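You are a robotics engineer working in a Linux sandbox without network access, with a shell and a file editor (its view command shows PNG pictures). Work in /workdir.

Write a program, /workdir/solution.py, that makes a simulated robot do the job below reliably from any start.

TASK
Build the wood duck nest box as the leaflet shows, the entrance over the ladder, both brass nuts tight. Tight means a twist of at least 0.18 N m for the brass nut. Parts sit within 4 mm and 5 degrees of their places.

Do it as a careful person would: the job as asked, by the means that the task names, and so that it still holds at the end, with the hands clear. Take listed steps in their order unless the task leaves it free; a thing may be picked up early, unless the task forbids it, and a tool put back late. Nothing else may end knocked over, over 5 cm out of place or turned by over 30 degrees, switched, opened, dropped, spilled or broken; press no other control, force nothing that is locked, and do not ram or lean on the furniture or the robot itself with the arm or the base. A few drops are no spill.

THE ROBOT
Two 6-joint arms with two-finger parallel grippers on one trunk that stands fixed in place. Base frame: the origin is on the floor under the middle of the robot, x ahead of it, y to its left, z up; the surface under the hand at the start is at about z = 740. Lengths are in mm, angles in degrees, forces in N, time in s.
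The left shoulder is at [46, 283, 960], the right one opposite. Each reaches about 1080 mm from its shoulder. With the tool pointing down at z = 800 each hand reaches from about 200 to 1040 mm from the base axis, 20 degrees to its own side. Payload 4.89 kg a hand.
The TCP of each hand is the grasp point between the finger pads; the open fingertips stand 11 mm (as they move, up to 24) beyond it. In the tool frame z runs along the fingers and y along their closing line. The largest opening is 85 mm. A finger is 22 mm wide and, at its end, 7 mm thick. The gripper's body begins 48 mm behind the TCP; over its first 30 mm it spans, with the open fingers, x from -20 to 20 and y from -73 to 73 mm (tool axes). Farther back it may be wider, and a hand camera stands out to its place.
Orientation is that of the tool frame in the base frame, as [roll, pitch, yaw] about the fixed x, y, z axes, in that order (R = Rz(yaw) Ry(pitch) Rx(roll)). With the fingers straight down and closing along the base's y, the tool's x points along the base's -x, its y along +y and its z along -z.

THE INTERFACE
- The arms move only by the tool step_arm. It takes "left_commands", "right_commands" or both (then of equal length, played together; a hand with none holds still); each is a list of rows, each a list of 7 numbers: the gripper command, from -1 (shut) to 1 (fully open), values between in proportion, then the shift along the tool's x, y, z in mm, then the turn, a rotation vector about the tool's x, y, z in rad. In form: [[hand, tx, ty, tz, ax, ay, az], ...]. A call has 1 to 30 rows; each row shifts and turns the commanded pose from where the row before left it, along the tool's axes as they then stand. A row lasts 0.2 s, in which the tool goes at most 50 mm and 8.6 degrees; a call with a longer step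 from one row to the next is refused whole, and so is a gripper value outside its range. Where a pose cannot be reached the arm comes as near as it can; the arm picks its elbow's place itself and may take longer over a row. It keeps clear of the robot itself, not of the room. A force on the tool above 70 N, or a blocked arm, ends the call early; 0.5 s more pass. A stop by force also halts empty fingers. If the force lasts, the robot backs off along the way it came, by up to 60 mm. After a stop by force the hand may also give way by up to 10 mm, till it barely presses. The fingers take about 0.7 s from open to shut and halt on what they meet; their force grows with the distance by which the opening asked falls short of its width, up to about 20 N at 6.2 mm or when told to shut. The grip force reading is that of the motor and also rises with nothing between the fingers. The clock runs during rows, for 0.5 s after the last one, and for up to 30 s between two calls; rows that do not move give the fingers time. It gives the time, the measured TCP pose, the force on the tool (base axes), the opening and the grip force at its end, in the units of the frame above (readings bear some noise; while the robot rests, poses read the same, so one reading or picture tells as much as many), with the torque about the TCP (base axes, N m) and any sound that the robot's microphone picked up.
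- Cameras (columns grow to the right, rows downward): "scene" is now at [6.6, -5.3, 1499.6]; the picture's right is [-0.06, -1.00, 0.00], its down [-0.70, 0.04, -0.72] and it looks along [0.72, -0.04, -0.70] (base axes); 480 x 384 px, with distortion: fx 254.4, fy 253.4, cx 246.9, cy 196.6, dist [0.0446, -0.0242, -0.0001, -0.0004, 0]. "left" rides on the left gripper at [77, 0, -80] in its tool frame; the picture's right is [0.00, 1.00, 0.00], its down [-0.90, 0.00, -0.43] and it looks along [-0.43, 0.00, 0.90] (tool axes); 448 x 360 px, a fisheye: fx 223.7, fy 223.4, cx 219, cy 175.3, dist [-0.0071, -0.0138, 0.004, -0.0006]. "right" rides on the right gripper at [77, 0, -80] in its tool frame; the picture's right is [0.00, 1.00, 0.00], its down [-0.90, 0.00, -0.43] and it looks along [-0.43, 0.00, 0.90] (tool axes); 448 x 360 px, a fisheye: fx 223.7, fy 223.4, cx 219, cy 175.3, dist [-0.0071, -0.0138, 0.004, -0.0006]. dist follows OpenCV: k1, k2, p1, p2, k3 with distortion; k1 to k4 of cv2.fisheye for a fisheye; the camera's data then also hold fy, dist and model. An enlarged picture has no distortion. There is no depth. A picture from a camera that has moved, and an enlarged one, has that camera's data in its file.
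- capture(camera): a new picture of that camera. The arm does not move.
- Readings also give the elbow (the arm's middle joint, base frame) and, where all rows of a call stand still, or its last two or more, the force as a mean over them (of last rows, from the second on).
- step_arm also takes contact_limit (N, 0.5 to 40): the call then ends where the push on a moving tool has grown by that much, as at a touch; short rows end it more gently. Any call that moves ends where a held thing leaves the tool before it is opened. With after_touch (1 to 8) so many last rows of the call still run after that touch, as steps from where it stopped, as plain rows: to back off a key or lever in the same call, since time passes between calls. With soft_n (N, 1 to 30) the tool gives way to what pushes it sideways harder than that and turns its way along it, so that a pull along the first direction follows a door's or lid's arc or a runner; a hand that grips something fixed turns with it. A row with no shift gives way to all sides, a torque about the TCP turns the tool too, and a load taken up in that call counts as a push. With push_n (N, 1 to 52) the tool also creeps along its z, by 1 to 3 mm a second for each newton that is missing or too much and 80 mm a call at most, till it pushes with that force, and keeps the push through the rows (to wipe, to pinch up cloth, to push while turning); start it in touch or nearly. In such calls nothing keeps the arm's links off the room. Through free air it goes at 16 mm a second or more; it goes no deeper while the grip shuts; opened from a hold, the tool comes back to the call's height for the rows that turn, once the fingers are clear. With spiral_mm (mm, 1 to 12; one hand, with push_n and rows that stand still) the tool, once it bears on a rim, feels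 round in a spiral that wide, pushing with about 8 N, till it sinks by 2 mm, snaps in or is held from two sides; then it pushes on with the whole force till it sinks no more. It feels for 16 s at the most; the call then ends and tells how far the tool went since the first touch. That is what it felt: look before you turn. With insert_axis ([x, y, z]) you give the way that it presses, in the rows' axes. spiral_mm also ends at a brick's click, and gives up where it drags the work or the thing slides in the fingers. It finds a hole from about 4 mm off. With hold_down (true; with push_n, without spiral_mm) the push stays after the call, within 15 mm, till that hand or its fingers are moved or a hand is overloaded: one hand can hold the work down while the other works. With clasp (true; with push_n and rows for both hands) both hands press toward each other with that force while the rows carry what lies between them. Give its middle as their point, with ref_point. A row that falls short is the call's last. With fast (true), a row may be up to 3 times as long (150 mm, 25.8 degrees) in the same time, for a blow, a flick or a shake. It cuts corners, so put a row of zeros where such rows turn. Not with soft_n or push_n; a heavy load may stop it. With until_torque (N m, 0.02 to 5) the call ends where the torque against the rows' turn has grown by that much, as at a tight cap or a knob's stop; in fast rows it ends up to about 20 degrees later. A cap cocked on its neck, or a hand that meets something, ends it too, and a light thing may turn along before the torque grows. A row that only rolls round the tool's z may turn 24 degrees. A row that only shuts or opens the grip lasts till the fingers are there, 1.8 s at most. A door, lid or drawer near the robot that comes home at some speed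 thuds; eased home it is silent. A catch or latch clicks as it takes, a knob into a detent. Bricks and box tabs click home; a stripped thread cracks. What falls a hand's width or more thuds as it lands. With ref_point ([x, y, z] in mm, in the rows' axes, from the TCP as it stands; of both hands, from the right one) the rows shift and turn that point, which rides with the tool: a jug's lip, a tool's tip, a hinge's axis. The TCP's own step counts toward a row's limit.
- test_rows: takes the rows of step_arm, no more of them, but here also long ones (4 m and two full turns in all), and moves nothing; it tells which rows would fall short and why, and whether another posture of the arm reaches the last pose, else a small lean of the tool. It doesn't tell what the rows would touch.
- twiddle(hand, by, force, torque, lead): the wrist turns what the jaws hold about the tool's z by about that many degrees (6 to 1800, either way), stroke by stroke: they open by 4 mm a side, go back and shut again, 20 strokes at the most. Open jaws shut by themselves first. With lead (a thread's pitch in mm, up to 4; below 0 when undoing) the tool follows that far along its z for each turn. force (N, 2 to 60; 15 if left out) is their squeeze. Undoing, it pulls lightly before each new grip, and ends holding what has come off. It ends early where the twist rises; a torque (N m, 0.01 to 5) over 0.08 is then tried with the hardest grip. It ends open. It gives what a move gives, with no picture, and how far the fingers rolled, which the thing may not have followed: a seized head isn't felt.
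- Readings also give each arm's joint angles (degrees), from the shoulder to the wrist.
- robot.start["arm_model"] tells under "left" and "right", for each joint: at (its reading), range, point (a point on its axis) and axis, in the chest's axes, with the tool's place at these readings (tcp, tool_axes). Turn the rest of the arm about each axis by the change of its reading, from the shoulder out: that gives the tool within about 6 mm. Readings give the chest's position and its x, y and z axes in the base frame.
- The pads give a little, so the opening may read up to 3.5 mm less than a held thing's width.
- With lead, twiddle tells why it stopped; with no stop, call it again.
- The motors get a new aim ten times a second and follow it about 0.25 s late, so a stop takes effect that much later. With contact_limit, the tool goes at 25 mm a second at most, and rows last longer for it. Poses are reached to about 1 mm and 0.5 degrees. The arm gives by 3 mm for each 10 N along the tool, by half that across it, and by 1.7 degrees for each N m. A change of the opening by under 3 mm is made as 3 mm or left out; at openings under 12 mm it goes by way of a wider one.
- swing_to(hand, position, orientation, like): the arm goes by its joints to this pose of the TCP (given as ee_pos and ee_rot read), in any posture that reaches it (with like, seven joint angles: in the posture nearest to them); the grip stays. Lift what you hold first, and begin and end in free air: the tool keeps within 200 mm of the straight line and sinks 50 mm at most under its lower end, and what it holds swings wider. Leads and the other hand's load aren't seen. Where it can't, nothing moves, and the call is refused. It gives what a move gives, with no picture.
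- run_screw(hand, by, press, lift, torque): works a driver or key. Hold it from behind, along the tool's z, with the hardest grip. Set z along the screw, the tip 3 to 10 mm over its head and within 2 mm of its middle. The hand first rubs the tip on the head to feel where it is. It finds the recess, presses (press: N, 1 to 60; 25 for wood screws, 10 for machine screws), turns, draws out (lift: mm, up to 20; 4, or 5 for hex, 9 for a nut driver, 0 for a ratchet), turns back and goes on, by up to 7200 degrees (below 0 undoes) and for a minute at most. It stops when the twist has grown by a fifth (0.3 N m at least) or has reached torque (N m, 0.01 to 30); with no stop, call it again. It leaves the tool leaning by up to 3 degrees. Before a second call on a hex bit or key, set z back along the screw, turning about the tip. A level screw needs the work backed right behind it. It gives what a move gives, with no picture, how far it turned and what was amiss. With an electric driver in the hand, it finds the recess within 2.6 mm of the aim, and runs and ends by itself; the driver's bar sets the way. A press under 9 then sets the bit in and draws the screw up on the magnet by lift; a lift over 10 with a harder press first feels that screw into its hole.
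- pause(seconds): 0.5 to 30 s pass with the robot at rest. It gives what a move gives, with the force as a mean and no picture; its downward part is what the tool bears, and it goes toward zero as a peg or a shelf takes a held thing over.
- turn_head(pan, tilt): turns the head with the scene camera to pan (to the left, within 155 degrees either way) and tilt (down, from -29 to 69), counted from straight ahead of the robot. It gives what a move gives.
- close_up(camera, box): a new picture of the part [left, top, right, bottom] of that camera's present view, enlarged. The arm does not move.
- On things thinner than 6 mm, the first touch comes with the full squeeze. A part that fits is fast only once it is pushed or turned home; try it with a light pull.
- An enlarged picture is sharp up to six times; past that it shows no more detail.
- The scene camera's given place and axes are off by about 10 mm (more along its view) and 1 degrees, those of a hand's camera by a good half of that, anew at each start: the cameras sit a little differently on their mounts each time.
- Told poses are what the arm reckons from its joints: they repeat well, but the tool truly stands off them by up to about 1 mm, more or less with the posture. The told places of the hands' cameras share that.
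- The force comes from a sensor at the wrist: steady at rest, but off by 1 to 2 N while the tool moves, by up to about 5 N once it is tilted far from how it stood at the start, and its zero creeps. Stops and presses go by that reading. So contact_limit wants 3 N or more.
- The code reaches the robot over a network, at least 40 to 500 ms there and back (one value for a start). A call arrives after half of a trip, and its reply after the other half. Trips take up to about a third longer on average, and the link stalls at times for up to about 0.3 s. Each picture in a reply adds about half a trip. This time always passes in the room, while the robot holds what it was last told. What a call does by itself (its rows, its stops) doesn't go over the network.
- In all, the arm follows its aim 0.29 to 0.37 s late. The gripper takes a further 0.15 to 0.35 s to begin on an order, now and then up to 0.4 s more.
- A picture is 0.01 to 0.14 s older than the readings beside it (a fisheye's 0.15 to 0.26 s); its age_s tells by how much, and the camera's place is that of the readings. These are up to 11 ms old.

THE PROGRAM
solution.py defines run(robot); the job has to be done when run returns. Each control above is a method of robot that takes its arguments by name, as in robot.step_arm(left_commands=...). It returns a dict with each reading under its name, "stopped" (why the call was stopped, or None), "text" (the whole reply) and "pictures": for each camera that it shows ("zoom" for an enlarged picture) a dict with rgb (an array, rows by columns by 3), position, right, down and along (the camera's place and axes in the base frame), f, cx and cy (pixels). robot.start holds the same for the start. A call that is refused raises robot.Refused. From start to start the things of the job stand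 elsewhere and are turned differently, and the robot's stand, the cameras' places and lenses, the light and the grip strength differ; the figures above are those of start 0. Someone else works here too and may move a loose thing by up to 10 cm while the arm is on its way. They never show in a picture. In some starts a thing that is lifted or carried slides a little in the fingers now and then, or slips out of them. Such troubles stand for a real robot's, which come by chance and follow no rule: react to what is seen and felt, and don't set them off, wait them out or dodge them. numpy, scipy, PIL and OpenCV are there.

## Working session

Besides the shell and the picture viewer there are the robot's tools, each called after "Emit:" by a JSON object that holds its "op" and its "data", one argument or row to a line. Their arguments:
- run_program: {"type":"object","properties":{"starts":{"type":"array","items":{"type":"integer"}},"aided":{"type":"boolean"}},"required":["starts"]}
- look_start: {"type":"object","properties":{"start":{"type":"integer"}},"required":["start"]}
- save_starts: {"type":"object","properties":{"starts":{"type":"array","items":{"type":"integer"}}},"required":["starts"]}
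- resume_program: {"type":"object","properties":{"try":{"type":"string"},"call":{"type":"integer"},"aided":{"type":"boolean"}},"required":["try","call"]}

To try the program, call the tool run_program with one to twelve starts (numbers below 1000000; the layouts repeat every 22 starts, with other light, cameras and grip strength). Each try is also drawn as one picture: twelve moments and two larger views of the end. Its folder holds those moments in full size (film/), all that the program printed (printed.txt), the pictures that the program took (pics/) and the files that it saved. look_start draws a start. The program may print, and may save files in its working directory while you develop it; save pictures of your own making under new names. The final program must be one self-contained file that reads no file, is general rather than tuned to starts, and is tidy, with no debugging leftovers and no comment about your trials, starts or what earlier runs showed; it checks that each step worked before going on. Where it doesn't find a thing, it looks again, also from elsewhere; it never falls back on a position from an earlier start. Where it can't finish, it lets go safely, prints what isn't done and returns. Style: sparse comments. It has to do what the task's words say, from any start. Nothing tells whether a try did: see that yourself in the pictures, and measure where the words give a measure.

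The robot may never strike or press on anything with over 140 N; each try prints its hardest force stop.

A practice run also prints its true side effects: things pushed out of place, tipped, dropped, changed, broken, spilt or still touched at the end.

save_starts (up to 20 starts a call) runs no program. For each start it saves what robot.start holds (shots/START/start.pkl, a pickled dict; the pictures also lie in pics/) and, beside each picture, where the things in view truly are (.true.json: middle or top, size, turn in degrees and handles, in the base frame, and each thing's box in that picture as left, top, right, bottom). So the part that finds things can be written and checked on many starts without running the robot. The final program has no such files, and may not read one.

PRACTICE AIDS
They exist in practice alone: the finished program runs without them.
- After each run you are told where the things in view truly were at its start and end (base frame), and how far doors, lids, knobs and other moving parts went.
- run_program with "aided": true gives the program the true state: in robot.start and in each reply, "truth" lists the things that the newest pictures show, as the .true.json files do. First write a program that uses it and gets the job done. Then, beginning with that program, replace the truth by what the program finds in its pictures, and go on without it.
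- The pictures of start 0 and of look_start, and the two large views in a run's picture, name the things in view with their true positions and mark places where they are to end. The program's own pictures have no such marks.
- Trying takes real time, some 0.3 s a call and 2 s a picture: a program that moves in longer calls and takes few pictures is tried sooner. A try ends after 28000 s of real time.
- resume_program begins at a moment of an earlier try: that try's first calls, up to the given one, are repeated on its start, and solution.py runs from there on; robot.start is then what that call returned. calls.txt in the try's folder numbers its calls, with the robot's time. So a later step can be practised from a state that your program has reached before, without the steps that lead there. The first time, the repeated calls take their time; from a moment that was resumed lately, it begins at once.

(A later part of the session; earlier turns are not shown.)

```bash
cd /workdir; cat src/g_grips.py src/b_shapes.py
```

```text
# ---------------------------------------------------------------- ways to hold the parts

# poses: the tool's, in the part's axes; width: the part's, between the pads; opening: that of the approach
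Grips = collections.namedtuple("Grips", "poses costs width opening")
Plan = collections.namedtuple("Plan", "hand grips grip goal")
HOVER = 55.0


def raised(tools, distance):
    """Tool poses drawn up in the plane of the pads."""
    closing, out = tools[..., :3, 1], tools.copy()
    out[..., :3, 3] += distance * unit(UP - closing[..., 2:] * closing)
    return out


def in_sight(grip, marks):
    x, _, z = apply(inv(grip), marks).T
    return ((x > 22) & (x - 77 < 0.29 * (z + 80))).any()


def pinches(shape, width, opening, lowest, spots, tilts, yaws=(0, 180), marks=None, axes=(np.eye(4),), scale=45):
    """Grips at the spots along x of the axes, fingertips down to lowest; best deep and with a mark in sight."""
    poses, costs = [], []
    for base, x, z, yaw, tilt in itertools.product(axes, spots, np.ravel(lowest), yaws, tilts):
        lean = math.radians(tilt)
        pose = (base @ flat(x, 0, z + 6 * math.cos(lean) + 11 * abs(math.sin(lean)), yaw) @ rot("y", tilt) @ DOWN
                @ shift(z=6 - fingertip(width)))
        poses.append(pose)
        blind = marks is not None and not in_sight(pose, marks)
        costs.append((x / scale) ** 2 + (z - np.min(lowest)) / 2 + 2.0 * blind)
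    poses = np.array(poses)
    free = Boxes.of(fingers_shape(opening) + HAND_BODY, poses).distance(Boxes.of(shape, np.eye(4))) > 1
    return Grips(poses[free], np.array(costs)[free], width, opening)


def biting(grips, depth):
    """Those grips on a board whose pads reach that far beyond its middle plane."""
    y = grips.poses[:, 1]
    keep = (y[:, 3] + fingertip(grips.width) * y[:, 2]) * np.sign(y[:, 2]) + 11 * np.abs(y[:, 0]) > depth
    return grips._replace(poses=grips.poses[keep], costs=grips.costs[keep])


def presses(body):
    """Ways to set both fingertips on a part that lies flat."""
    height = apply(body.pose, body.shape.edges)[..., 2].max() - TABLE
    top, rim = (12, 42) if body.kind is ROOF else (height, 0)
    gap, length = 22 if body.kind.colour == "pale" else 60, body.kind.half[0]
    spots = [flat(x, -rim, 0, 90) for x in steps(length - 50, 30)] + [shift(20 - length)]
    spots += [flat(42 - length, 0, 0, yaw) for yaw in steps(45, 15)]
    lying, poses, costs = inv(body.pose) @ levelled(body.pose @ shift(*body.centre), TABLE + top), [], []
    if height < 35 and body.kind is not NUT:
        for side, spot, tilt in itertools.product((0, 180), spots, (20, 28, 36, 44)):
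            poses.append(lying @ rot("z", side) @ spot @ shift(z=11 * math.sin(math.radians(tilt)))
                         @ rot("y", -tilt) @ DOWN @ shift(z=-fingertip(gap)))
            costs.append(10 + abs(spot[0, 3]) / 45 + abs(tilt - 28) / 16)
    return Grips(np.reshape(poses, (-1, 4, 4)), np.array(costs), 0, gap)


def both_ends(x, z):
    return [(-x, 0, z), (x, 0, z)]


def ends_up(z):
    return [shift(z=z) @ rot("y", turn) for turn in (90, -90)]


WALL_GRIPS = pinches(BOARD.shape, THICK, 30, HEIGHT - 29, steps(66, 11), steps(42, 7), marks=both_ends(106, HEIGHT))
TOP_GRIPS = pinches(TOP_BOARD.shape, THICK, 30, 35, steps(45, 3), steps(42, 7), marks=both_ends(106, 55))
LADDER_GRIPS = pinches(LADDER.shape, 50, 66, 2.5, steps(75, 15), steps(60, 5), marks=[(-100, 0, 9)])
PLUMB_GRIPS = pinches(STANDING.at(FOOT), 18, 64, 176, [0], steps(30, 10), axes=[FOOT])
ROOF_GRIPS = pinches(ROOF.shape, 20, 38, 14.5, steps(40, 10), steps(42, 7), marks=both_ends(WALL + 6, 12))
BATTEN_GRIPS = pinches(BATTEN.shape, 44, 60, 2, steps(40, 10), steps(35, 7), marks=both_ends(WALL + 6, 12))
NUT_GRIPS = pinches(NUT.shape, 28, 42, 2, [0], steps(50, 5), range(0, 360, 15))
UPRIGHT_GRIPS = pinches(NUT.shape, 28, 46, 2, [0], [0], range(0, 360, 15))
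FLOOR_GRIPS = pinches(FLOOR.shape, THICK, 34, 22, steps(60, 20), steps(45, 15),
                      axes=[flat(x, 0, PLATE, 90) for x in (-WALL, WALL)])

# For parts that have fallen: a board by a corner tab, its stud, its edges or an end; the ladder by two cleats or
# its faces; a nut by its faces.
ASKEW = [side * tilt for side in (1, -1) for tilt in (35, 45, 55, 65, 78, 90)]
TAB = LENGTH / 2 - WALL - NOTCH
TAB_GRIPS = pinches(BOARD.shape, TAB, 24, (87, 94), steps(7, 3.5), [*steps(24, 12), *ASKEW], scale=7, axes=[
    flip @ flat(side * (LENGTH - TAB) / 2, 0, 0, 90) for side in (1, -1) for flip in either_side_up(BOARD)])
STUD_GRIPS = biting(pinches(TOP_BOARD.shape, 6, 22, 60, steps(7.5, 1.5), ASKEW, scale=7, axes=[rot("z", 90)]), 4.4)
EDGE_GRIPS = pinches(TOP_BOARD.shape, 55, 68, -4, (-40, -20, 20, 40), steps(40, 10), axes=[
    shift(z=27.5) @ rot("x", turn) for turn in (90, -90)])
END_GRIPS = pinches(BOARD.shape, THICK, 30, 88, steps(15, 15), ASKEW, axes=ends_up(HEIGHT / 2))
TOP_END_GRIPS = pinches(TOP_BOARD.shape, THICK, 30, 92, steps(10, 10), ASKEW, axes=ends_up(40))
CLEAT_GRIPS = pinches(LADDER.shape, 31, 38, 14.5, steps(10, 10), steps(30, 10), axes=[
    flat(x, 0, 0, 90) for x in (-17.5, 5.5, 28.6)])
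RUNG_GRIPS = pinches(LADDER.shape, 18, 30, 3, (-18, 5, 28, 52, 75), steps(60, 10), axes=[
    shift(z=9) @ rot("x", turn) for turn in (90, -90)])
OVERTURNED = shift(z=15) @ rot("x", 180)
BOSS_GRIPS = pinches(NUT.shape, 28, 42, 1.5, [0], steps(50, 10), range(0, 360, 15), axes=[OVERTURNED])
FACE_GRIPS = pinches(NUT.shape, 15, 28, (-8, -3), [0], [0], axes=[
    shift(z=7.5) @ rot("z", yaw) @ rot("x", 90) for yaw in range(0, 360, 15)])
HOLDS = {
    BOARD.name: [WALL_GRIPS, TAB_GRIPS, END_GRIPS],
    ENTRANCE.name: [WALL_GRIPS, TAB_GRIPS, END_GRIPS],
    TOP_BOARD.name: [TOP_GRIPS, STUD_GRIPS, TOP_END_GRIPS, EDGE_GRIPS],
    LADDER.name: [LADDER_GRIPS, CLEAT_GRIPS],
    ROOF.name: [ROOF_GRIPS],
    BATTEN.name: [BATTEN_GRIPS],
    NUT.name: [NUT_GRIPS, BOSS_GRIPS, FACE_GRIPS],
}


# ---------------------------------------------------------------- shapes of the kit and the gripper

LENGTH, THICK, HEIGHT = 250.0, 15.0, 110.0
WALL, NOTCH, CHAMFER = 97.5, 9.0, 3.0
PLATE, SOCKET = 19.0, 75.0
DOWEL, STUD = 68.0, 37.0
PITCH, RACK_BASE, RACK_SIDE = 44.0, 9.0, 335.0
RIDGE = PLATE + 3.5 * HEIGHT
FOOT = shift(0, SOCKET, PLATE)
ON_END = frame(np.array([[0.0, 1, 0], [0, 0, 1], [1, 0, 0]])) @ shift(100, 0, -9)


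class Shape:
    """Edges to look for in pictures, and boxes (poses, half sizes) that hide things and can be run into."""

    def __init__(self, edges=(), poses=(), halves=()):
        self.edges = np.array(edges, float).reshape(-1, 2, 3)
        self.poses = np.array(poses, float).reshape(-1, 4, 4)
        self.halves = np.array(halves, float).reshape(-1, 3)

    def __add__(self, other):
        return Shape(np.r_[self.edges, other.edges], np.r_[self.poses, other.poses], np.r_[self.halves, other.halves])

    def at(self, M):
        return Shape(apply(M, self.edges), M @ self.poses, self.halves)


def together(shapes):
    return sum(shapes, Shape())


def loop(points):
    return Shape([(points[i - 1], points[i]) for i in range(len(points))])


def rectangle(x, y, z):
    return loop([(-x, -y, z), (x, -y, z), (x, y, z), (-x, y, z)])


def ellipse(rx, ry, z, n):
    t = np.arange(n) * 2 * np.pi / n
    grow = 2 / (1 + math.cos(np.pi / n))
    return loop(np.c_[grow * rx * np.cos(t), grow * ry * np.sin(t), np.full(n, z)])


def cuboid(low, high):
    return Shape((), shift(*np.add(low, high) / 2), np.subtract(high, low) / 2)


def solid(x, y, z0, z1):
    return cuboid((-x, -y, z0), (x, y, z1))


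def block(x, y, z0, z1):
    posts = [((a, b, z0), (a, b, z1)) for a in (-x, x) for b in (-y, y)]
    return rectangle(x, y, z0) + rectangle(x, y, z1) + Shape(posts) + solid(x, y, z0, z1)


def cylinder(r, z0, z1):
    return together(solid(0.97 * r, 0.26 * r, z0, z1).at(rot("z", a)) for a in range(0, 180, 30))


def disc(r, z0, z1):
    return ellipse(r, r, z0, 16) + ellipse(r, r, z1, 16) + cylinder(r, z0, z1)


def pair(shape, x):
    return shape.at(shift(-x)) + shape.at(shift(x))


def tube(x, y, wall, z0, z1):
    ends, sides = (pair(solid(wall / 2, b, z0, z1), a - wall / 2) for a, b in ((x, y), (y, x)))
    return Shape(block(x, y, z0, z1).edges) + rectangle(x - wall, y - wall, z1) + ends + sides.at(rot("z", 90))


def board(height, below, above):
    end, t, deep = LENGTH / 2, THICK / 2, HEIGHT / 4
    a, b = WALL - NOTCH, WALL + NOTCH

    def rim(z, inward, notched):
        if not notched:
            return [(end, z)]
        c, d = z + inward * CHAMFER, z + inward * deep
        return [(a - CHAMFER, z), (a, c), (a, d), (b, d), (b, c), (b + CHAMFER, z), (end, z)]

    half = rim(0, 1, below) + rim(height, -1, above)[::-1]
    outline = half + [(-x, z) for x, z in half[::-1]]
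    faces = together(loop([(x, y, z) for x, z in outline]) for y in (-t, t))
    across = Shape([((x, -t, z), (x, t, z)) for x, z in outline if abs(x) in (a, b, end)])
    return (faces + across + solid(a, t, 0, height) + solid(end, t, deep * below, height - deep * above)
            + pair(solid((end - b) / 2, t, 0, height), (end + b) / 2))


def peg(r, top, z0, z1):
    return ellipse(top, top, z1, 8) + solid(r, r, z0, z1 - 1.5)


def fingertip(gap):
    """How far the fingertips stand beyond the TCP."""
    return math.sqrt(57.5 ** 2 - (gap / 2 - 5.7) ** 2) - 33


def fingers_shape(gap):
    g, tip = gap / 2, fingertip(gap)
    finger = (cuboid((-11.5, g, tip - 40), (11.5, g + 8, tip)) + cuboid((-14, g, tip - 50), (14, g + 14, tip - 10))
              + cuboid((-15, g, tip - 64), (15, g + 31, tip - 35)) + cuboid((-20, g, tip - 70), (20, g + 12, tip - 40))
              + cuboid((-15, g, -65), (15, min(g + 42, 74), tip - 56)))
    return finger + finger.at(rot("z", 180)) + solid(20, max(g + 31, 62), -85, -48)


HAND_BODY = (solid(21, 44, -95, -48) + solid(38, 38, -140, -88) + cuboid((-58, -18, -108), (-30, 18, -66))
             + cuboid((58, -17, -106), (96, 17, -70)) + cuboid((36, -7, -120), (62, 7, -95)))
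RACK = solid(76, 153, 0, RACK_BASE) + pair(solid(9.5, 153, 0, 29.5), 55)

# half: the outline's half sides; level: the height it shows at; period: the turn that leaves it alike (0: any);
# middle: the height of its middle if it is alike upside down
Kind = collections.namedtuple("Kind", "name shape colour half level period middle", defaults=[None])
BOARD = Kind("wall board", board(HEIGHT, True, True), "cedar", (125, 7.5), 20, 180, HEIGHT / 2)
ENTRANCE = BOARD._replace(name="entrance board", shape=BOARD.shape + together(
    ellipse(50, 38.5, y, 28).at(shift(z=55) @ rot("x", 90)) for y in (-7.5, 7.5)))
TOP_BOARD = BOARD._replace(name="top board", middle=None, shape=(
    board(HEIGHT / 2, True, False) + pair(peg(4, 2.5, 55, 73), DOWEL) + peg(3, 2, 55, 55 + STUD)))
FLOOR = Kind("floor", block(125, 125, 0, PLATE)
             + pair(board(HEIGHT / 2, False, True).at(flat(0, 0, PLATE, 90)), WALL)
             + tube(31.8, 11.8, 6.2, PLATE, 44).at(shift(y=SOCKET)),
             "cedar", (125, 125), 25, 360)
LADDER = Kind("ladder", block(100, 25, 4, 14)
              + together(block(4, 25, z, z + 4).at(shift(23.1 * k - 52.2)) for k in range(7) for z in (0, 14)),
              "pale", (100, 25), 12, 360, 9)
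STANDING = LADDER.shape.at(ON_END)
ROOF = Kind("roof half", block(140, 64, 0, 12) + block(64.5, 10, 12, 31) + pair(ellipse(4.6, 4.6, 12, 10), WALL),
            "green", (140, 64), 8, 180)
BATTEN = Kind("batten", block(140, 22.1, 0, 12) + together(pair(ellipse(3.6, 3.6, z, 10), WALL) for z in (0, 12)),
              "pale", (140, 22), 9, 180, 6)
NUT = Kind("nut", disc(14, 4, 15) + disc(7.3, 0, 4) + together(ellipse(3.2, 3.2, z, 8) for z in (0, 15)),
           "brass", (14, 14), 10, 0)
KNURL = together(Shape([((14, 0, 5), (14, 0, 14))]).at(rot("z", turn)) for turn in range(0, 360, 15))


def slot(side, k):
    """Where the k-th board from the middle of the table stands in its rack."""
    return shift(0, side * (k - 3) * PITCH, RACK_BASE)


def full_rack(side):
    return RACK + together((BOARD if k < 6 else TOP_BOARD).shape.at(slot(side, k)) for k in range(7))


def either_side_up(kind):
    return [np.eye(4)] + ([shift(z=2 * kind.middle) @ rot("x", 180)] if kind.middle else [])


def tipped(kind):
    """How a board lies on either face, or a nut on its rim."""
    middle = np.ptp(kind.shape.edges[..., 2]) / 2
    return [shift(z=kind.half[1]) @ rot("x", turn) @ flat(0, 0, -middle, spin)
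            for turn in (90, -90) for spin in ([0] if kind.period else range(0, 180, 30))]


class Body:
    def __init__(self, name, shape, pose, kind=None):
        self.name, self.shape, self.pose, self.kind = name, shape, pose, kind

    @classmethod
    def of(cls, kind, pose):
        return cls(kind.name, kind.shape, pose, kind)

    def at(self, pose):
        return Body(self.name, self.shape, pose, self.kind)

    @property
    def centre(self):
        """The middle of its outline, in its own axes."""
        return (self.shape.edges.max((0, 1)) + self.shape.edges.min((0, 1))) / 2

    @property
    def level(self):
        return self.pose[2, 2] > 1 - 1e-8

    def face_up(self):
        self.pose = max((self.pose @ flip for flip in either_side_up(self.kind)), key=lambda M: M[2, 2])
```

```bash
cd /workdir; cat src/d_seek.py; cat src/f_rig.py
```

```text
# ---------------------------------------------------------------- finding a part in any attitude

class Seeker:
    """Scores many poses of a body at once against the colour and the edges that nothing else accounts for."""

    def __init__(self, views, body, others, table, spot):
        self.views, self.body, self.others, self.random = views, body, others, np.random.default_rng(0)
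        self.centre, self.size, self.spot = body.centre, np.ptp(body.shape.edges, axis=(0, 1)) / 2, spot
        self.solids, self.ground = (Boxes.join([Boxes.of(b.shape, b.pose) for b in others + [table] if b.name != but])
                                    for but in ("rack", "leaflet"))
        self.sample_shape()
        self.maps = [self.evidence(view, table) for view in views]

    def sample_shape(self, count=120):
        """Points on the faces and edges, and the area or length that each shows toward all sides."""
        shape, random = self.body.shape + (KNURL if self.body.kind is NUT else Shape()), self.random
        areas = 8 * shape.halves.prod(1, keepdims=True) / shape.halves
        box, axis = np.divmod(random.choice(areas.size, count, p=areas.ravel() / areas.sum()), 3)
        normals = np.eye(3)[axis] * (-1.0) ** np.arange(count)[:, None]
        P = np.where(normals == 0, random.uniform(-1, 1, (count, 3)), normals) * shape.halves[box]
        self.faces = (shape.poses[box, :3, :3] @ P[..., None])[..., 0] + shape.poses[box, :3, 3]
        normals = (shape.poses[box, :3, :3] @ normals[..., None])[..., 0]
        runs = shape.edges[:, 1] - shape.edges[:, 0]
        total = np.r_[0, np.cumsum(np.linalg.norm(runs, axis=1))]
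        at = np.interp((np.arange(count) + 0.5) / count * total[-1], total, np.arange(len(total)))
        self.edges = shape.edges[at.astype(int), 0] + (at % 1)[:, None] * runs[at.astype(int)]
        self.along = unit(runs[at.astype(int)])
        k = np.arange(200) + 0.5
        z = 1 - k / 100
        self.sides = np.c_[np.sqrt(1 - z * z) * np.cos(2.4 * k), np.sqrt(1 - z * z) * np.sin(2.4 * k), z]
        P = np.tile(np.r_[self.faces, self.edges], (len(k), 1))
        free = first_hit(P, np.repeat(self.sides, 2 * count, axis=0), [self.body.at(np.eye(4))]) == np.inf
        free = free.reshape(len(k), 2, count)
        area, length = np.maximum(self.sides @ normals.T, 0) * free[:, 0], free[:, 1] * 1.0
        self.area, self.length = area / area.sum(1).mean(), length / length.sum(1).mean()

    def evidence(self, view, table):
        """Images of the depth of the known things, of the gain for covering a pixel and of the stray edges."""
        h, w = view.rgb.shape[:2]
        uv = np.stack(np.meshgrid(np.arange(w), np.arange(h)), -1)
        coarse = uv[1::3, 1::3].reshape(-1, 2)
        rays = np.c_[(coarse - view.centre) / view.focal, np.ones(len(coarse))] @ view.pose[:3, :3].T

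        def depth(bodies):
            hits = np.minimum(first_hit(view.pose[:3, 3], rays, bodies, 0), 9999).reshape(uv[1::3, 1::3].shape[:2])
            return cv2.resize(hits.astype(np.float32), (w, h), interpolation=cv2.INTER_NEAREST)

        alike = [b for b in self.others if b.kind and b.kind.colour == self.body.kind.colour]
        new = ~view.covered(uv, alike) & (depth([table]) < 9999)
        gain = np.minimum(tint(view, uv, self.body.kind.colour), new).astype(np.float32)
        stray = np.ones((h, w), np.uint8)
        for other in self.others:
            if len(other.shape.edges):
                for point in view.project(apply(other.pose, edge_points(view, other, self.others, 2.0)[0])):
                    cv2.circle(stray, np.round(point).astype(int).tolist(), 2, 0, -1)
        return depth(self.others + view.own), gain, view.slopes * stray[..., None]

    def blur(self, pixels):
        view = self.views[0]
        pixels = np.clip(view.focal[0] * self.size.max() / np.linalg.norm(view.pose[:3, 3] - self.spot) / 6, 1, pixels)
        self.blurred = [(cv2.dilate(depth, np.ones((3, 3))), cv2.GaussianBlur(gain, (0, 0), pixels),
                         cv2.GaussianBlur(slopes, (0, 0), pixels) * pixels ** 0.5) for depth, gain, slopes in self.maps]

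    def shown(self, view, depth, Q):
        uv = view.pixels(Q)
        return uv, pick(depth, uv, cv2.INTER_NEAREST) > Q[..., 2] - 4

    def score(self, poses, edges=1.5):
        total = np.zeros(len(poses))
        for view, (depth, gain, slopes) in zip(self.views, self.blurred):
            for k in range(0, len(poses), 1000):
                M = inv(view.pose) @ poses[k:k + 1000]
                turn, place = M[:, :3, :3].transpose(0, 2, 1), M[:, None, :3, 3]
                side = (-(turn @ (self.centre @ turn + place[:, 0])[..., None])[..., 0] @ self.sides.T).argmax(1)
                uv, shown = self.shown(view, depth, self.faces @ turn + place)
                total[k:k + 1000] += (pick(gain, uv) * shown * self.area[side]).sum(1)
                if edges:
                    Q = self.edges @ turn + place
                    uv, shown = self.shown(view, depth, Q)
                    run = unit(view.pixels(Q + self.along @ turn) - uv)
                    found = (pick(slopes, uv) * across(run[..., ::-1] * (1, -1))).sum(2)
                    total[k:k + 1000] += edges * ((found - 0.12) * shown * self.length[side]).sum(1)
        return total / len(self.views)

    def sunk(self, poses):
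        """How deep the body would stick in the other things."""
        return np.maximum(-Boxes.of(self.body.shape, poses).distance(self.solids), 0)

    def rests(self, pose):
        return self.sunk(pose[None])[0] < 11 and Boxes.of(self.body.shape, pose[None]).distance(self.ground)[0] < 6

    def scatter(self, count=24000):
        """Poses all round the spot, most where the views show the colour."""
        P = self.spot * (1, 1, 0) + self.random.uniform((-260, -260, TABLE), (260, 260, TABLE + 460), (400, 1000, 3))
        odds = np.exp(-(P[..., 2] - TABLE) / 150)
        for view, (depth, gain, _) in zip(self.views, self.blurred):
            uv, shown = self.shown(view, depth, apply(inv(view.pose), P))
            odds *= np.where(shown, np.exp(2 * pick(gain, uv)), 0.3)
        poses = np.tile(np.eye(4), (count, 1, 1))
        poses[:, :3, :3] = Rotation.from_quat(self.random.normal(size=(count, 4))).as_matrix()
        poses[:, :3, 3] = self.random.choice(P.reshape(-1, 3), count, p=odds.ravel() / odds.sum())
        return poses @ shift(*-self.centre)

    def climb(self, poses, step, tries):
        """Replaces each pose by the best of some near it."""
        arms = np.sqrt((self.size ** 2).sum() - self.size ** 2)
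        spread = np.r_[1, 1, 1, np.degrees(1.3 / arms)] * step * min(1, self.size.max() / 40)
        moves = self.random.normal(size=(tries, 6)) * spread * self.random.uniform(0.15, 1, (tries, 1))
        moves[0] = 0
        near = poses[:, None] @ (shift(*self.centre) @ twists(moves) @ shift(*-self.centre))
        scores = self.score(near.reshape(-1, 4, 4)).reshape(len(poses), tries)
        return near[np.arange(len(poses)), scores.argmax(1)], scores.max(1)

    def distinct(self, poses, scores, count):
        """The best poses, leaving out those that fill much the same space as a better one."""
        poses = poses[np.argsort(-scores)]
        R = poses[:, :3, :3]
        marks = np.c_[R @ self.centre + poses[:, :3, 3], (R * self.size @ R.transpose(0, 2, 1)).reshape(-1, 9)]
        twins = cKDTree(marks).query_pairs(self.size.max() / 12, output_type="ndarray")
        return np.delete(poses, twins[:, 1], axis=0)[:count]

    def candidates(self):
        self.blur(6)
        poses = self.scatter()
        poses = self.distinct(poses, self.score(poses, 0), 240)
        for step, pixels, keep in ((24, 6, 120), (16, 4, 60), (10, 3, 30), (6, 2, 12), (3, 1.2, 4)):
            self.blur(pixels)
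            for _ in range(3):
                poses, scores = self.climb(poses, step, 4000 // len(poses))
            poses = self.distinct(poses, scores - np.maximum(self.sunk(poses) - step / 2, 0) / 50, keep)
        flips = [shift(*self.centre) @ rot(axis, 180) @ shift(*-self.centre) for axis in "xy"]
        doubtful = [] if self.body.kind.middle else [self.body.pose, *poses[:2]]
        upright = [shift(*apply(poses[0], self.centre) - self.centre)] if self.body.kind is NUT else []
        return list(poses) + upright + [pose @ flip for pose in doubtful for flip in flips]


def adrift(body, slack=5.0):
    """Spreads for a fit in which any point of the body may be off by about slack."""
    turn = math.degrees(1.3 * slack / body.kind.half[0])
    return [slack] * 3 + [turn, turn, turn * (body.kind is not NUT)]


def agreement(views, body, others):
    """The edges found less those missed, with each view fitted by itself."""
    total = 0
    for view in views:
        trial = body.at(body.pose)
        share, count = fit([view], {trial: [2, 2, 1, 1, 1, 0]}, others, reach=3)[trial]
        total += (share - 0.45) * count / 500
    return total


def seek(views, body, others, area, spot, closely=False):
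    """Moves the body to the pose near the spot, in any attitude, that the views bear out; tells if there is one."""
    near, far, right, left = area
    table = Body("table", cuboid((near, right, -60), (far, left, 0)), shift(z=TABLE))
    seeker, lying = Seeker(views, body, others, table, spot), find(views, area, body.kind, others)
    best, merit, needed = None, 0.08, 0.3 if body.kind is NUT and not closely else 0.58
    for pose in [body.pose] + ([lying.pose] if lying else []) + seeker.candidates():
        trial = body.at(pose)
        share, count = fit(views, {trial: adrift(body)}, others, reach=6)[trial]
        trial.face_up()
        if trial.pose[2, 2] > math.cos(7 / body.kind.half[0]) and abs(trial.pose[2, 3] - TABLE) < 4.5:
            trial.pose = levelled(trial.pose @ shift(*body.centre), TABLE)
            share, count = fit(views, {trial: LYING}, others, reach=3)[trial]
        score = seeker.score(trial.pose[None])[0] * share
        if closely and score > 0:
            score = agreement(views, trial, others)
        if share > needed and count > 20 and score > merit and seeker.rests(trial.pose):
            best, merit = trial.pose, score
    if best is not None:
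        body.pose = best
    return best is not None


# ---------------------------------------------------------------- moving and looking

LATE = 4  # rows from a slip till it is felt
WIDE, WHOLE = [99, 5, 339, 215], [94, 10, 344, 260]


class Lost(Failed):
    """The part is no longer in the hand."""


class Rig:
    """The robot, with what is known of the things around it and in its hands."""

    def __init__(self, robot):
        self.robot, self.start, self.state = robot, robot.start, robot.start
        self.arms = {h: Arm(h, robot.start) for h in HANDS}
        self.cameras = {name: Camera(name) for name in HANDS + ("scene",)}
        self.opening = dict.fromkeys(HANDS, 85.0)
        self.held = dict.fromkeys(HANDS)
        self.table = Body("table", solid(600, 900, -60, 0), shift(1100, 0, TABLE))
        self.things, self.shunned = [], []

    def call(self, name, **arguments):
        try:
            self.state = getattr(self.robot, name)(**arguments)
        except self.robot.Refused as why:
            raise Failed(f"{name} was refused: {why}") from why
        for hand in HANDS:
            if self.held[hand]:
                body, grip = self.held[hand]
                body.pose = self.tool(hand) @ inv(grip)
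        return self.state["stopped"]

    def tool(self, hand):
        turn = Rotation.from_euler("xyz", self.state[f"{hand}_ee_rot"], degrees=True)
        return frame(turn.as_matrix(), self.state[f"{hand}_ee_pos"])

    def gap(self, hand):
        return self.state.get(f"{hand}_finger_gap")

    # -- planning

    def bulk(self, hand, poses, gap, load=None):
        arm = self.arms[hand]
        parts = [arm.links(arm.joints(poses)[0]), Boxes.of(HAND_BODY + fingers_shape(gap), poses)]
        return Boxes.join(parts + ([Boxes.of(load[0].shape, poses @ inv(load[1]))] if load else []))

    def obstacles(self, without=(), other_than=None):
        """The table and the things on it; with other_than, also the other arm."""
        parts = [Boxes.of(b.shape, b.pose) for b in [self.table] + self.things if b not in without]
        if other_than:
            hand = HANDS[other_than == "left"]
            parts.append(self.bulk(hand, self.tool(hand), self.gap(hand)))
        return Boxes.join(parts)

    def clearance(self, hand, poses, gap, obstacles, load=None):
        chunks = np.array_split(poses, len(poses) // 250 + 1)
        return np.concatenate([self.bulk(hand, c, gap, load).distance(obstacles) for c in chunks if len(c)] or [[]])

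    def route(self, hand, start, goal, gap, load, obstacles):
        """A fine path of tool poses that keeps clear of the obstacles, or None."""
        arm = self.arms[hand]
        ends, room = arm.joints(np.array([start, goal]))
        if room[1] < 0:
            return None
        stations = np.array([
            shift(*(unit((arm.base - M[:3, 3]) * (1, 1, 0)) * pull + (0, side, up))) @ M
            for M in arm.tool(np.linspace(*ends, 3)) for up in (0, 50, 120, 220, 330, 450)
            for pull in (-50, 0, 90, 200, 330) for side in (0, 130 * arm.mirror[1])]
            + [M @ shift(z=-back) for M in (start, goal) for back in (50, 100, 180)])
        q, room = arm.joints(stations)
        q = np.r_[ends, q[room > 3]]
        poses = arm.tool(q)
        free = self.clearance(hand, poses, gap, obstacles, load)
        if free[1] < 0:
            return None
        keep = np.r_[True, True, free[2:] > 22]
        q, tcp = q[keep], poses[keep, :3, 3]
        cost = np.maximum(np.linalg.norm(tcp[:, None] - tcp, axis=2) / 45, np.abs(q[:, None] - q).max(2) / 8) + 1.0
        if load:
            cost += np.maximum(tcp[:2, 0].min() - tcp[:, 0], 0) / 15
        legs = {}
        for _ in range(1200):
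            nodes = shortest(cost, 0, 1)
            if nodes is None:
                break
            for i, j in zip(nodes, nodes[1:]):
                if (i, j) not in legs:
                    path = arm.tool(np.linspace(q[i], q[j], int(cost[i, j] * 3)))
                    away = np.linalg.norm(path[:, None, :3, 3] - tcp[:2], axis=2)
                    needed = np.minimum((free[:2] - 1.5 + 0.15 * np.maximum(away - 45, 0)).min(1), 20)
                    if (self.clearance(hand, path, gap, obstacles, load) < needed).any():
                        cost[i, j] = np.inf
                        cost[:, [i, j]] += 0.15
                        break
                    legs[i, j] = path
            else:
                return [legs[leg] for leg in zip(nodes, nodes[1:])]
        return None

    # -- moving

    def play(self, hand, poses, opening=None, rest=0, **options):
        """Sends the tool through the poses, one a row; gives the reason if it was stopped."""
        if opening is not None:
            self.opening[hand] = opening
        moves = np.r_[strides(np.r_[[self.tool(hand)], poses]), np.zeros((rest, 6))]
        rows = [[self.opening[hand] / 42.5 - 1, *map(float, move)] for move in moves]
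        for k in range(0, len(rows), 30):
            stopped = self.call("step_arm", **{f"{hand}_commands": rows[k:k + 30]}, **options)
            if self.held[hand] and (self.gap(hand) < 1.5 or "left the tool" in str(stopped)):
                row = np.linalg.norm(np.array(poses)[:, :3, 3] - self.tool(hand)[:3, 3], axis=1).argmin()
                raise self.slip(hand, poses[max(row - LATE, 0)])
            if stopped:
                return stopped
        return None

    def slip(self, hand, where):
        """What has become of the part that gave way in the fingers; it may still hang by a thinner end."""
        body, grip = self.held[hand]
        if self.grip(hand, 0) > 2.5:
            self.held[hand] = body, inv(shift(z=-35) @ body.pose) @ self.tool(hand)
            return Failed(f"the {body.name} slid down in the {hand} hand")
        self.held[hand], body.pose = None, where @ inv(grip)
        return Lost(f"the {body.name} slipped out of the {hand} hand")

    def straight(self, start, goal, step=30.0):
        return paced(between(start, goal, 1), step, step / 5.5)

    def line(self, hand, goal, step=30.0, **options):
        return self.play(hand, self.straight(self.tool(hand), goal, step), **options)

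    def go(self, hand, goal, opening=None, by=()):
        """Moves straight through the poses in by, then round all obstacles to the goal."""
        start, poses = self.tool(hand), []
        for pose in by:
            poses.append(self.straight(start, pose))
            start = pose
        load = self.held[hand]
        obstacles = self.obstacles([load[0]] if load else [], hand)
        legs = self.route(hand, start, goal, opening or self.gap(hand), load, obstacles)
        if legs is None:
            self.shunned.append(goal)
            raise Failed(f"no clear way for the {hand} arm")
        poses += [paced(leg) for leg in legs]
        stopped = self.play(hand, np.concatenate(poses), opening, rest=1)
        if stopped:
            self.shunned.append(goal)
            raise Failed(f"the {hand} arm was stopped on its way: {stopped}")

    def grip(self, hand, opening):
        self.opening[hand] = opening
        self.call("step_arm", **{f"{hand}_commands": [[opening / 42.5 - 1, 0, 0, 0, 0, 0, 0]]})
        return self.gap(hand)

    # -- looking

    def look(self, name, box=None):
        """A picture from that camera, or of a part of its view."""
        reply = self.robot.capture(camera=name) if box is None else self.robot.close_up(camera=name, box=box)
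        return View(reply["pictures"]["zoom" if box else name], self.cameras[name], self.gap(name))

    def look_at(self, name, points):
        """An enlarged picture of the part of the view that holds the points."""
        view = View(self.start["pictures"][name], self.cameras[name])
        if name in HANDS:
            view.told = self.tool(name) @ CAMERA
        size, uv = np.array(view.rgb.shape[1::-1]), view.project(points)
        low, high = np.clip([uv.min(0) - 6, uv.max(0) + 6], 0, size)
        half = np.clip((high - low) / 2, 30, 125)
        middle = np.clip((low + high) / 2, half, size - half)
        return self.look(name, [int(v) for v in np.r_[middle - half, middle + half]])
```

```bash
cd /workdir; cat src/a_geometry.py src/c_vision.py; cat dev/mk.py; cat dev/sub.py
```

```text
"""Builds the wood duck nest box: ladder, twelve walls, two top boards, roof, batten and nuts."""
import collections
import contextlib
import functools
import itertools
import math

import cv2
import numpy as np
from scipy.optimize import least_squares
from scipy.sparse.csgraph import dijkstra
from scipy.spatial import cKDTree
from scipy.spatial.transform import Rotation

cv2.setNumThreads(1)

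HANDS = ("left", "right")
SIDE = {"left": 1, "right": -1}
TABLE = 740.0
UP = np.array([0.0, 0.0, 1.0])


class Failed(Exception):
    """A step did not work."""


# ---------------------------------------------------------------- frames

def frame(R=None, p=(0, 0, 0)):
    M = np.eye(4)
    if R is not None:
        M[:3, :3] = R
    M[:3, 3] = p
    return M


def shift(x=0.0, y=0.0, z=0.0):
    return frame(None, (x, y, z))


def rot(axis, degrees):
    return frame(Rotation.from_euler(axis, degrees, degrees=True).as_matrix())


def flat(x, y, z, yaw):
    return shift(x, y, z) @ rot("z", yaw)


def levelled(M, z):
    return flat(*M[:2, 3], z, yaw_of(M))


def inv(M):
    return frame(M[:3, :3].T, -M[:3, :3].T @ M[:3, 3])


def apply(M, P):
    return np.asarray(P, float) @ M[:3, :3].T + M[:3, 3]


def unit(v):
    v = np.asarray(v, float)
    return v / np.maximum(np.linalg.norm(v, axis=-1, keepdims=True), 1e-9)


def twist(v):
    return frame(Rotation.from_rotvec(np.radians(v[3:])).as_matrix(), v[:3])


def twists(v):
    M = np.tile(np.eye(4), (len(v), 1, 1))
    M[:, :3, :3], M[:, :3, 3] = Rotation.from_rotvec(np.radians(v[:, 3:])).as_matrix(), v[:, :3]
    return M


def untwist(M):
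    return np.r_[M[:3, 3], np.degrees(Rotation.from_matrix(M[:3, :3]).as_rotvec())]


def apart(A, B):
    v = untwist(inv(A) @ B)
    return float(np.linalg.norm(v[:3])), float(np.linalg.norm(v[3:]))


def yaw_of(M):
    return math.degrees(math.atan2(M[1, 0], M[0, 0]))


def wrap(angle):
    return (angle + 180) % 360 - 180


DOWN = frame(np.diag([-1.0, 1.0, -1.0]))
CAMERA = shift(77, 0, -80) @ rot("y", -25.48) @ rot("z", 90)


# ---------------------------------------------------------------- pictures and model fitting

FRAME = np.array([p for p in itertools.product(np.linspace(-1, 1, 5), repeat=3) if np.isin(p, (-1, 1)).sum() > 1])


def first_hit(origins, rays, bodies, slack=0.7):
    """At which multiple of its length each ray first meets one of the bodies."""
    out = np.full(len(rays), np.inf)
    for body in bodies:
        for pose, half in zip(body.pose @ body.shape.poses, body.shape.halves - slack):
            start, ray = (origins - pose[:3, 3]) @ pose[:3, :3], rays @ pose[:3, :3]
            ray = 1 / np.where(np.abs(ray) < 1e-6, 1e-6, ray)
            a, b = (-half - start) * ray, (half - start) * ray
            enter, leave = np.minimum(a, b).max(1), np.maximum(a, b).min(1)
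            out = np.where((enter < leave) & (leave > 0), np.minimum(enter, out), out)
    return out


def pick(image, uv, mode=cv2.INTER_LINEAR):
    """The image's values at a table of pixels; 0 outside it."""
    uv = uv.astype(np.float32)
    return cv2.remap(image, uv[..., 0], uv[..., 1], mode)


class Camera:
    """pose is the error of the camera's mount, grey the table's colour as it sees it."""

    def __init__(self, name):
        self.name, self.pose, self.grey = name, np.eye(4), None
        self.spread = [10, 10, 12, 1, 1, 1] if name == "scene" else [4, 4, 5, 0.5, 0.5, 0.5]


class View:
    def __init__(self, picture, camera, gap=85.0):
        self.camera, self.rgb = camera, picture["rgb"]
        self.model = picture.get("model", "pinhole")
        self.dist = picture.get("dist")
        self.focal = np.array([picture["f"], picture.get("fy", picture["f"])])
        self.centre = np.array([picture["cx"], picture["cy"]])
        axes = np.array([picture["right"], picture["down"], picture["along"]]).T
        self.told = frame(Rotation.from_matrix(axes).as_matrix(), picture["position"])
        self.tool = self.told @ inv(CAMERA)
        self.own = [] if camera.name == "scene" else [Body("gripper", fingers_shape(gap), self.tool)]

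    @property
    def pose(self):
        return self.told @ self.camera.pose

    def pixels(self, P):
        k = self.dist
        if self.model == "fisheye":
            r = np.maximum(np.hypot(P[..., 0], P[..., 1]), 1e-6)
            t = np.arctan2(r, P[..., 2])
            u = t * t
            scale = t * (1 + u * (k[0] + u * (k[1] + u * (k[2] + u * k[3])))) / r
            return self.centre + self.focal * P[..., :2] * np.where(t < 1.4, scale, 1e3)[..., None]
        xy = P[..., :2] / np.maximum(P[..., 2:], 1e-3)
        if self.model == "radial":
            u = np.minimum((xy ** 2).sum(-1, keepdims=True), 2.0)
            x, y = xy[..., :1], xy[..., 1:]
            xy = xy * (1 + u * (k[0] + u * (k[1] + u * k[4]))) + np.concatenate(
                [2 * k[2] * x * y + k[3] * (u + 2 * x * x), k[2] * (u + 2 * y * y) + 2 * k[3] * x * y], -1)
        return self.centre + self.focal * xy

    def project(self, P):
        return self.pixels(apply(inv(self.pose), P))

    def inside(self, uv, margin=3):
        h, w = self.rgb.shape[:2]
        ok = (uv >= margin).all(-1) & (uv[..., 0] < w - margin) & (uv[..., 1] < h - margin)
        if self.model == "fisheye":
            ok &= np.linalg.norm(uv - self.centre, axis=-1) < 216 - margin
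        return ok

    def hidden(self, P, bodies):
        """Which points have one of the bodies between them and the camera."""
        return first_hit(self.pose[:3, 3], P - self.pose[:3, 3], list(bodies) + self.own) < 1

    def covered(self, uv, bodies):
        """Which pixels lie on or right beside one of the bodies."""
        mask = np.zeros(self.rgb.shape[:2], np.uint8)
        for body in list(bodies) + self.own:
            for pose, half in zip(inv(self.pose) @ body.pose @ body.shape.poses, body.shape.halves):
                P = apply(pose, FRAME * half)
                P = P[P[:, 2] > np.maximum(5, 0.22 * np.hypot(P[:, 0], P[:, 1]))]
                if len(P) > 2:
                    cv2.fillConvexPoly(mask, cv2.convexHull(np.round(self.pixels(P)).astype(np.int32)), 1)
        return pick(cv2.dilate(mask, np.ones((3, 3))), uv, cv2.INTER_NEAREST) > 0

    def tones(self):
        return cv2.GaussianBlur(np.log(self.rgb.astype(np.float32) + 25), (0, 0), 0.7)

    def slopes(self):
        """For each pixel the tensor (xx, xy, yy) of its colour's slope, of size 1 at a clear edge."""
        gx, gy = (cv2.Sobel(self.tones, cv2.CV_32F, k, 1 - k, scale=0.25) for k in (1, 0))
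        tensor = np.stack([(gx * gx).sum(2), (gx * gy).sum(2), (gy * gy).sum(2)], -1)
        size = np.sqrt(tensor[..., 0] + tensor[..., 2]) + 1e-6
        return tensor * (np.clip((size - 0.04) / 0.25, 0, 1) / size ** 2)[..., None]

    def sample(self, uv):
        uv = uv.astype(np.float32)
        return cv2.remap(self.tones, uv[..., 0], uv[..., 1], cv2.INTER_LINEAR, borderMode=cv2.BORDER_REPLICATE)


def edge_points(view, body, others, spacing=6.0):
    """Points on the body's edges that the view should show, with the edges' directions (body axes)."""
    edges = body.shape.edges
    size = np.linalg.norm(edges[:, 1] - edges[:, 0], axis=1)
    fine = np.maximum(1, np.round(size / 1.2)).astype(int)
    which = np.repeat(np.arange(len(edges)), fine)
    part = (np.arange(len(which)) - np.repeat(np.cumsum(fine) - fine, fine) + 0.5) / fine[which]
    step = (edges[:, 1] - edges[:, 0])[which]
    P = edges[which, 0] + part[:, None] * step
    uv = view.project(apply(body.pose, P))
    run = np.linalg.norm(view.project(apply(body.pose, P + step / fine[which, None])) - uv, axis=1)
    run = np.where(view.inside(uv, 5), np.minimum(run, spacing), 0)
    clear = (np.minimum(part, 1 - part) * size[which] > 1.2) | (size[which] < 6.5)
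    keep = (np.diff(np.floor(np.cumsum(run) / spacing), prepend=0) > 0) & clear
    P, step = P[keep], step[keep]
    seen = ~view.hidden(apply(body.pose, P), [body] + [b for b in others if b is not body])
    return P[seen], unit(step[seen])


def edge_geometry(view, pose, P, D):
    """Pixels, image normals and the gradient of the offset along the normal (camera axes)."""
    M = inv(view.pose) @ pose
    Q = apply(M, P)
    uv = view.pixels(Q)
    J = np.stack([(view.pixels(Q + 0.1 * e) - uv) * 10 for e in np.eye(3)], -1)
    along = unit(np.einsum("nij,nj->ni", J, D @ M[:3, :3].T))
    normal = np.c_[-along[:, 1], along[:, 0]]
    return M, Q, uv, normal, np.einsum("ni,nij->nj", normal, J)


def edge_search(view, uv, normal, reach):
    """Offset (pixels) and strength of the likeliest colour step along each normal."""
    n = int(min(reach.max(), 45)) + 2
    s = np.arange(-n, n + 1.0)
    line = uv[:, None] + s[:, None] * normal[:, None]
    along = np.c_[normal[:, 1], -normal[:, 0]][:, None]
    tones = sum(view.sample(line + k * along) for k in (-2, 0, 2)) / 3
    slope = np.linalg.norm(tones[:, 2:] - tones[:, :-2], axis=2)
    left, mid, right = slope[:, :-2], slope[:, 1:-1], slope[:, 2:]
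    s = s[2:-2]
    worth = np.sqrt(np.minimum(mid, 0.5)) * np.exp(-(s / reach[:, None]) ** 2)
    worth *= (mid >= left) & (mid > right) & (np.abs(s) <= reach[:, None])
    rows, best = np.arange(len(uv)), worth.argmax(1)
    left, mid, right = left[rows, best], mid[rows, best], right[rows, best]
    offset = s[best] + np.clip(0.5 * (right - left) / np.maximum(2 * mid - left - right, 1e-6), -0.5, 0.5)
    return offset, np.where(worth[rows, best] > 0, mid, 0)


def fit(views, loose, others=(), reach=6.0):
    """Moves bodies (and camera mounts) till their edges lie on those in the views.

    loose maps each body or camera to its six prior spreads (mm, degrees; own axes).
    Returns for each body the share of its edge points that were found, and their number.
    """
    keys, first = list(loose), [k.pose for k in loose]
    spread = np.maximum(np.concatenate(list(loose.values())), 1e-4)
    bodies = [k for k in keys if isinstance(k, Body)]
    everything = bodies + [b for b in others if b not in bodies]
    moved = np.zeros(len(spread))
    reaches = [reach * 0.6 ** k for k in range(9) if reach * 0.6 ** k > 1.2] + [1.0, 1.0]
    for turn, span in enumerate(reaches):
        if turn in (0, len(reaches) - 2):
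            points = [(v, b, *edge_points(v, b, everything)) for v in views for b in bodies]
            points = [p for p in points if len(p[2])]
        matches = []
        for view, body, P, D in points:
            _, _, uv, normal, slope = edge_geometry(view, body.pose, P, D)
            window = np.maximum(span * np.linalg.norm(slope, axis=1), 2.5)
            offset, strength = edge_search(view, uv, normal, window)
            matches.append((uv + offset[:, None] * normal, np.clip((strength - 0.03) / 0.12, 0, 1), window))
        for softness in (0.5, 0.35, 0.25):
            H, b = np.diag(spread ** -2.0), -moved / spread ** 2
            found = {body: [0, 0] for body in bodies}
            for (view, body, P, D), (target, trust, window) in zip(points, matches):
                M, Q, uv, normal, slope = edge_geometry(view, body.pose, P, D)
                error = ((target - uv) * normal).sum(1)
                weight = trust / (1 + (error / (softness * window)) ** 2) ** 2 / (0.6 * window) ** 2
                own = slope @ M[:3, :3]
                J = np.zeros((len(P), len(spread)))
                k = 6 * keys.index(body)
                J[:, k:k + 6] = np.c_[own, np.radians(np.cross(P, own))]
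                if view.camera in loose:
                    k = 6 * keys.index(view.camera)
                    J[:, k:k + 6] = -np.c_[slope, np.radians(np.cross(Q, slope))]
                H += J.T @ (J * weight[:, None])
                b += J.T @ (weight * error)
                close = np.abs(error) < np.maximum(1.2, 0.6 * np.linalg.norm(slope, axis=1))
                found[body][0] += int((close & (trust > 0.25)).sum())
                found[body][1] += len(P)
            moved += np.linalg.solve(H, b)
            for k, key in enumerate(keys):
                key.pose = first[k] @ twist(moved[6 * k:6 * k + 6])
    return {body: (hits / max(count, 1), count) for body, (hits, count) in found.items()}


def steps(extent, step):
    n = int(extent / step + 0.5)
    return np.arange(-n, n + 1) * step


def across(normals):
    """Weights for a slope tensor that reward a slope along the normal and punish one across it."""
    x, y = normals[..., 0], normals[..., 1]
    return np.stack([1.3 * x * x - 0.3, 2.6 * x * y, 1.3 * y * y - 0.3], -1)


def sweep(view, body, others=(), **ranges):
    """Moves the body to the best of a grid of poses (x, y, z, roll, pitch, yaw; own axes)."""
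    P, D = edge_points(view, body, others)
    if len(P) < 8:
        return 0.0
    P, D = P[::len(P) // 300 + 1], D[::len(P) // 300 + 1]
    x, y, z, roll, pitch, yaw = (ranges.get(k, [0.0]) for k in ("x", "y", "z", "roll", "pitch", "yaw"))
    moves = np.array(list(itertools.product(x, y, z)), float)
    grain = max([np.diff(v)[0] for v in (x, y, z) if len(v) > 1], default=1.0)
    slope = edge_geometry(view, body.pose, P, D)[4]
    blur = max(0.8, 0.45 * grain * np.median(np.linalg.norm(slope, axis=1)))
    tensor = cv2.GaussianBlur(view.slopes, (0, 0), blur)
    best, start = -1.0, body.pose
    for turn in itertools.product(roll, pitch, yaw):
        turned = twist(np.r_[0, 0, 0, turn])
        form = across(edge_geometry(view, start @ turned, P, D)[3])
        for chunk in np.array_split(moves, len(moves) // 400 + 1):
            uv = view.project(apply(start, apply(turned, P) + chunk[:, None]))
            score = (pick(tensor, uv) * form).sum(2).mean(1)
            if score.max() > best:
                best, body.pose = score.max(), start @ shift(*chunk[score.argmax()]) @ turned
    return float(best)


def match(view, body):
    """The share of the body's edges that the view shows at best near its pose, and the pose where it does."""
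    best = 0.0, body.pose
    for extent, depth, turn in ((39, 7, 0), (84, 28, 0), (84, 35, 2)):
        trial = body.at(body.pose)
        sweep(view, trial, x=steps(extent, 3), y=steps(extent, 3), z=steps(depth, 7), yaw=steps(turn, 2))
        sweep(view, trial, x=steps(4.5, 1.5), y=steps(3, 1.5), z=steps(6, 3), yaw=steps(2.4, 0.8))
        share = fit([view], {trial: [5, 5, 5, 1, 1, 1]}, reach=3.5)[trial][0]
        best = max(best, (share, trial.pose), key=lambda option: option[0])
        if share > 0.85:
            break
    return best


def calibrate(views, body, spread):
    """Finds the body in the views of one camera, and from the differences the camera's mount; tells if it could."""
    camera, start = views[0].camera, body.pose
    matches = [(view, *match(view, body)) for view in views]
    seen = [(view, inv(view.pose) @ pose) for view, share, pose in matches if share > 0.78]
    if len(seen) < 2:
        return False
    prior = np.maximum(np.r_[spread, camera.spread], 1e-3)

    def misfit(v):
        errors = [untwist(inv(start @ twist(v[:6])) @ view.told @ twist(v[6:]) @ local) for view, local in seen]
        return np.r_[(np.array(errors) / [1, 1, 1, 0.4, 0.4, 0.2]).ravel(), v / prior]

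    v = least_squares(misfit, np.zeros(12), x_scale=prior).x
    body.pose, camera.pose = start @ twist(v[:6]), twist(v[6:])
    return fit([view for view, _ in seen], {body: spread, camera: camera.spread}, reach=2.5)[body][0] > 0.72
"""mk.py LAST [run step] [-q] [NAME=value ...] : development solution.py; prints the call to resume at"""
import sys, glob, base64, os
quick='-q' in sys.argv; argv=[a for a in sys.argv if a!='-q' and '=' not in a]; sets=[a for a in sys.argv if '=' in a]
last=int(argv[1]); cp=''
if len(argv)>2:
    b=open(f'/workdir/runs/{argv[2]}/check{argv[3]}.bin','rb').read(); cp=base64.b64encode(b).decode()
    print([l.strip() for l in open(f'/workdir/runs/{argv[2]}/printed.txt') if f'== {argv[3]} ' in l])
s=''.join(open(f).read() for f in sorted(glob.glob('/workdir/src/[a-y]_*.py'))+['/workdir/dev/rec.py','/workdir/dev/dbg.py'])
s+=f'LAST={last}\nQUICK={quick}\nCHECKPOINT={cp!r}\nDROPS=0\nSEED=0\nDROP_STEPS=range(99)\nDROP_NAME=""\n'+'\n'.join(sets)+'\n'+open('/workdir/dev/hook.py').read()
compile(s,'solution.py','exec'); open('/workdir/solution.py','w').write(s)
def sub(p,*prs):
    p='/workdir/src/'+p if '/' not in p else p
    s=open(p).read()
    for a,b in prs:
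        assert s.count(a)==1,(p,a,s.count(a)); s=s.replace(a,b)
    open(p,'w').write(s)
```

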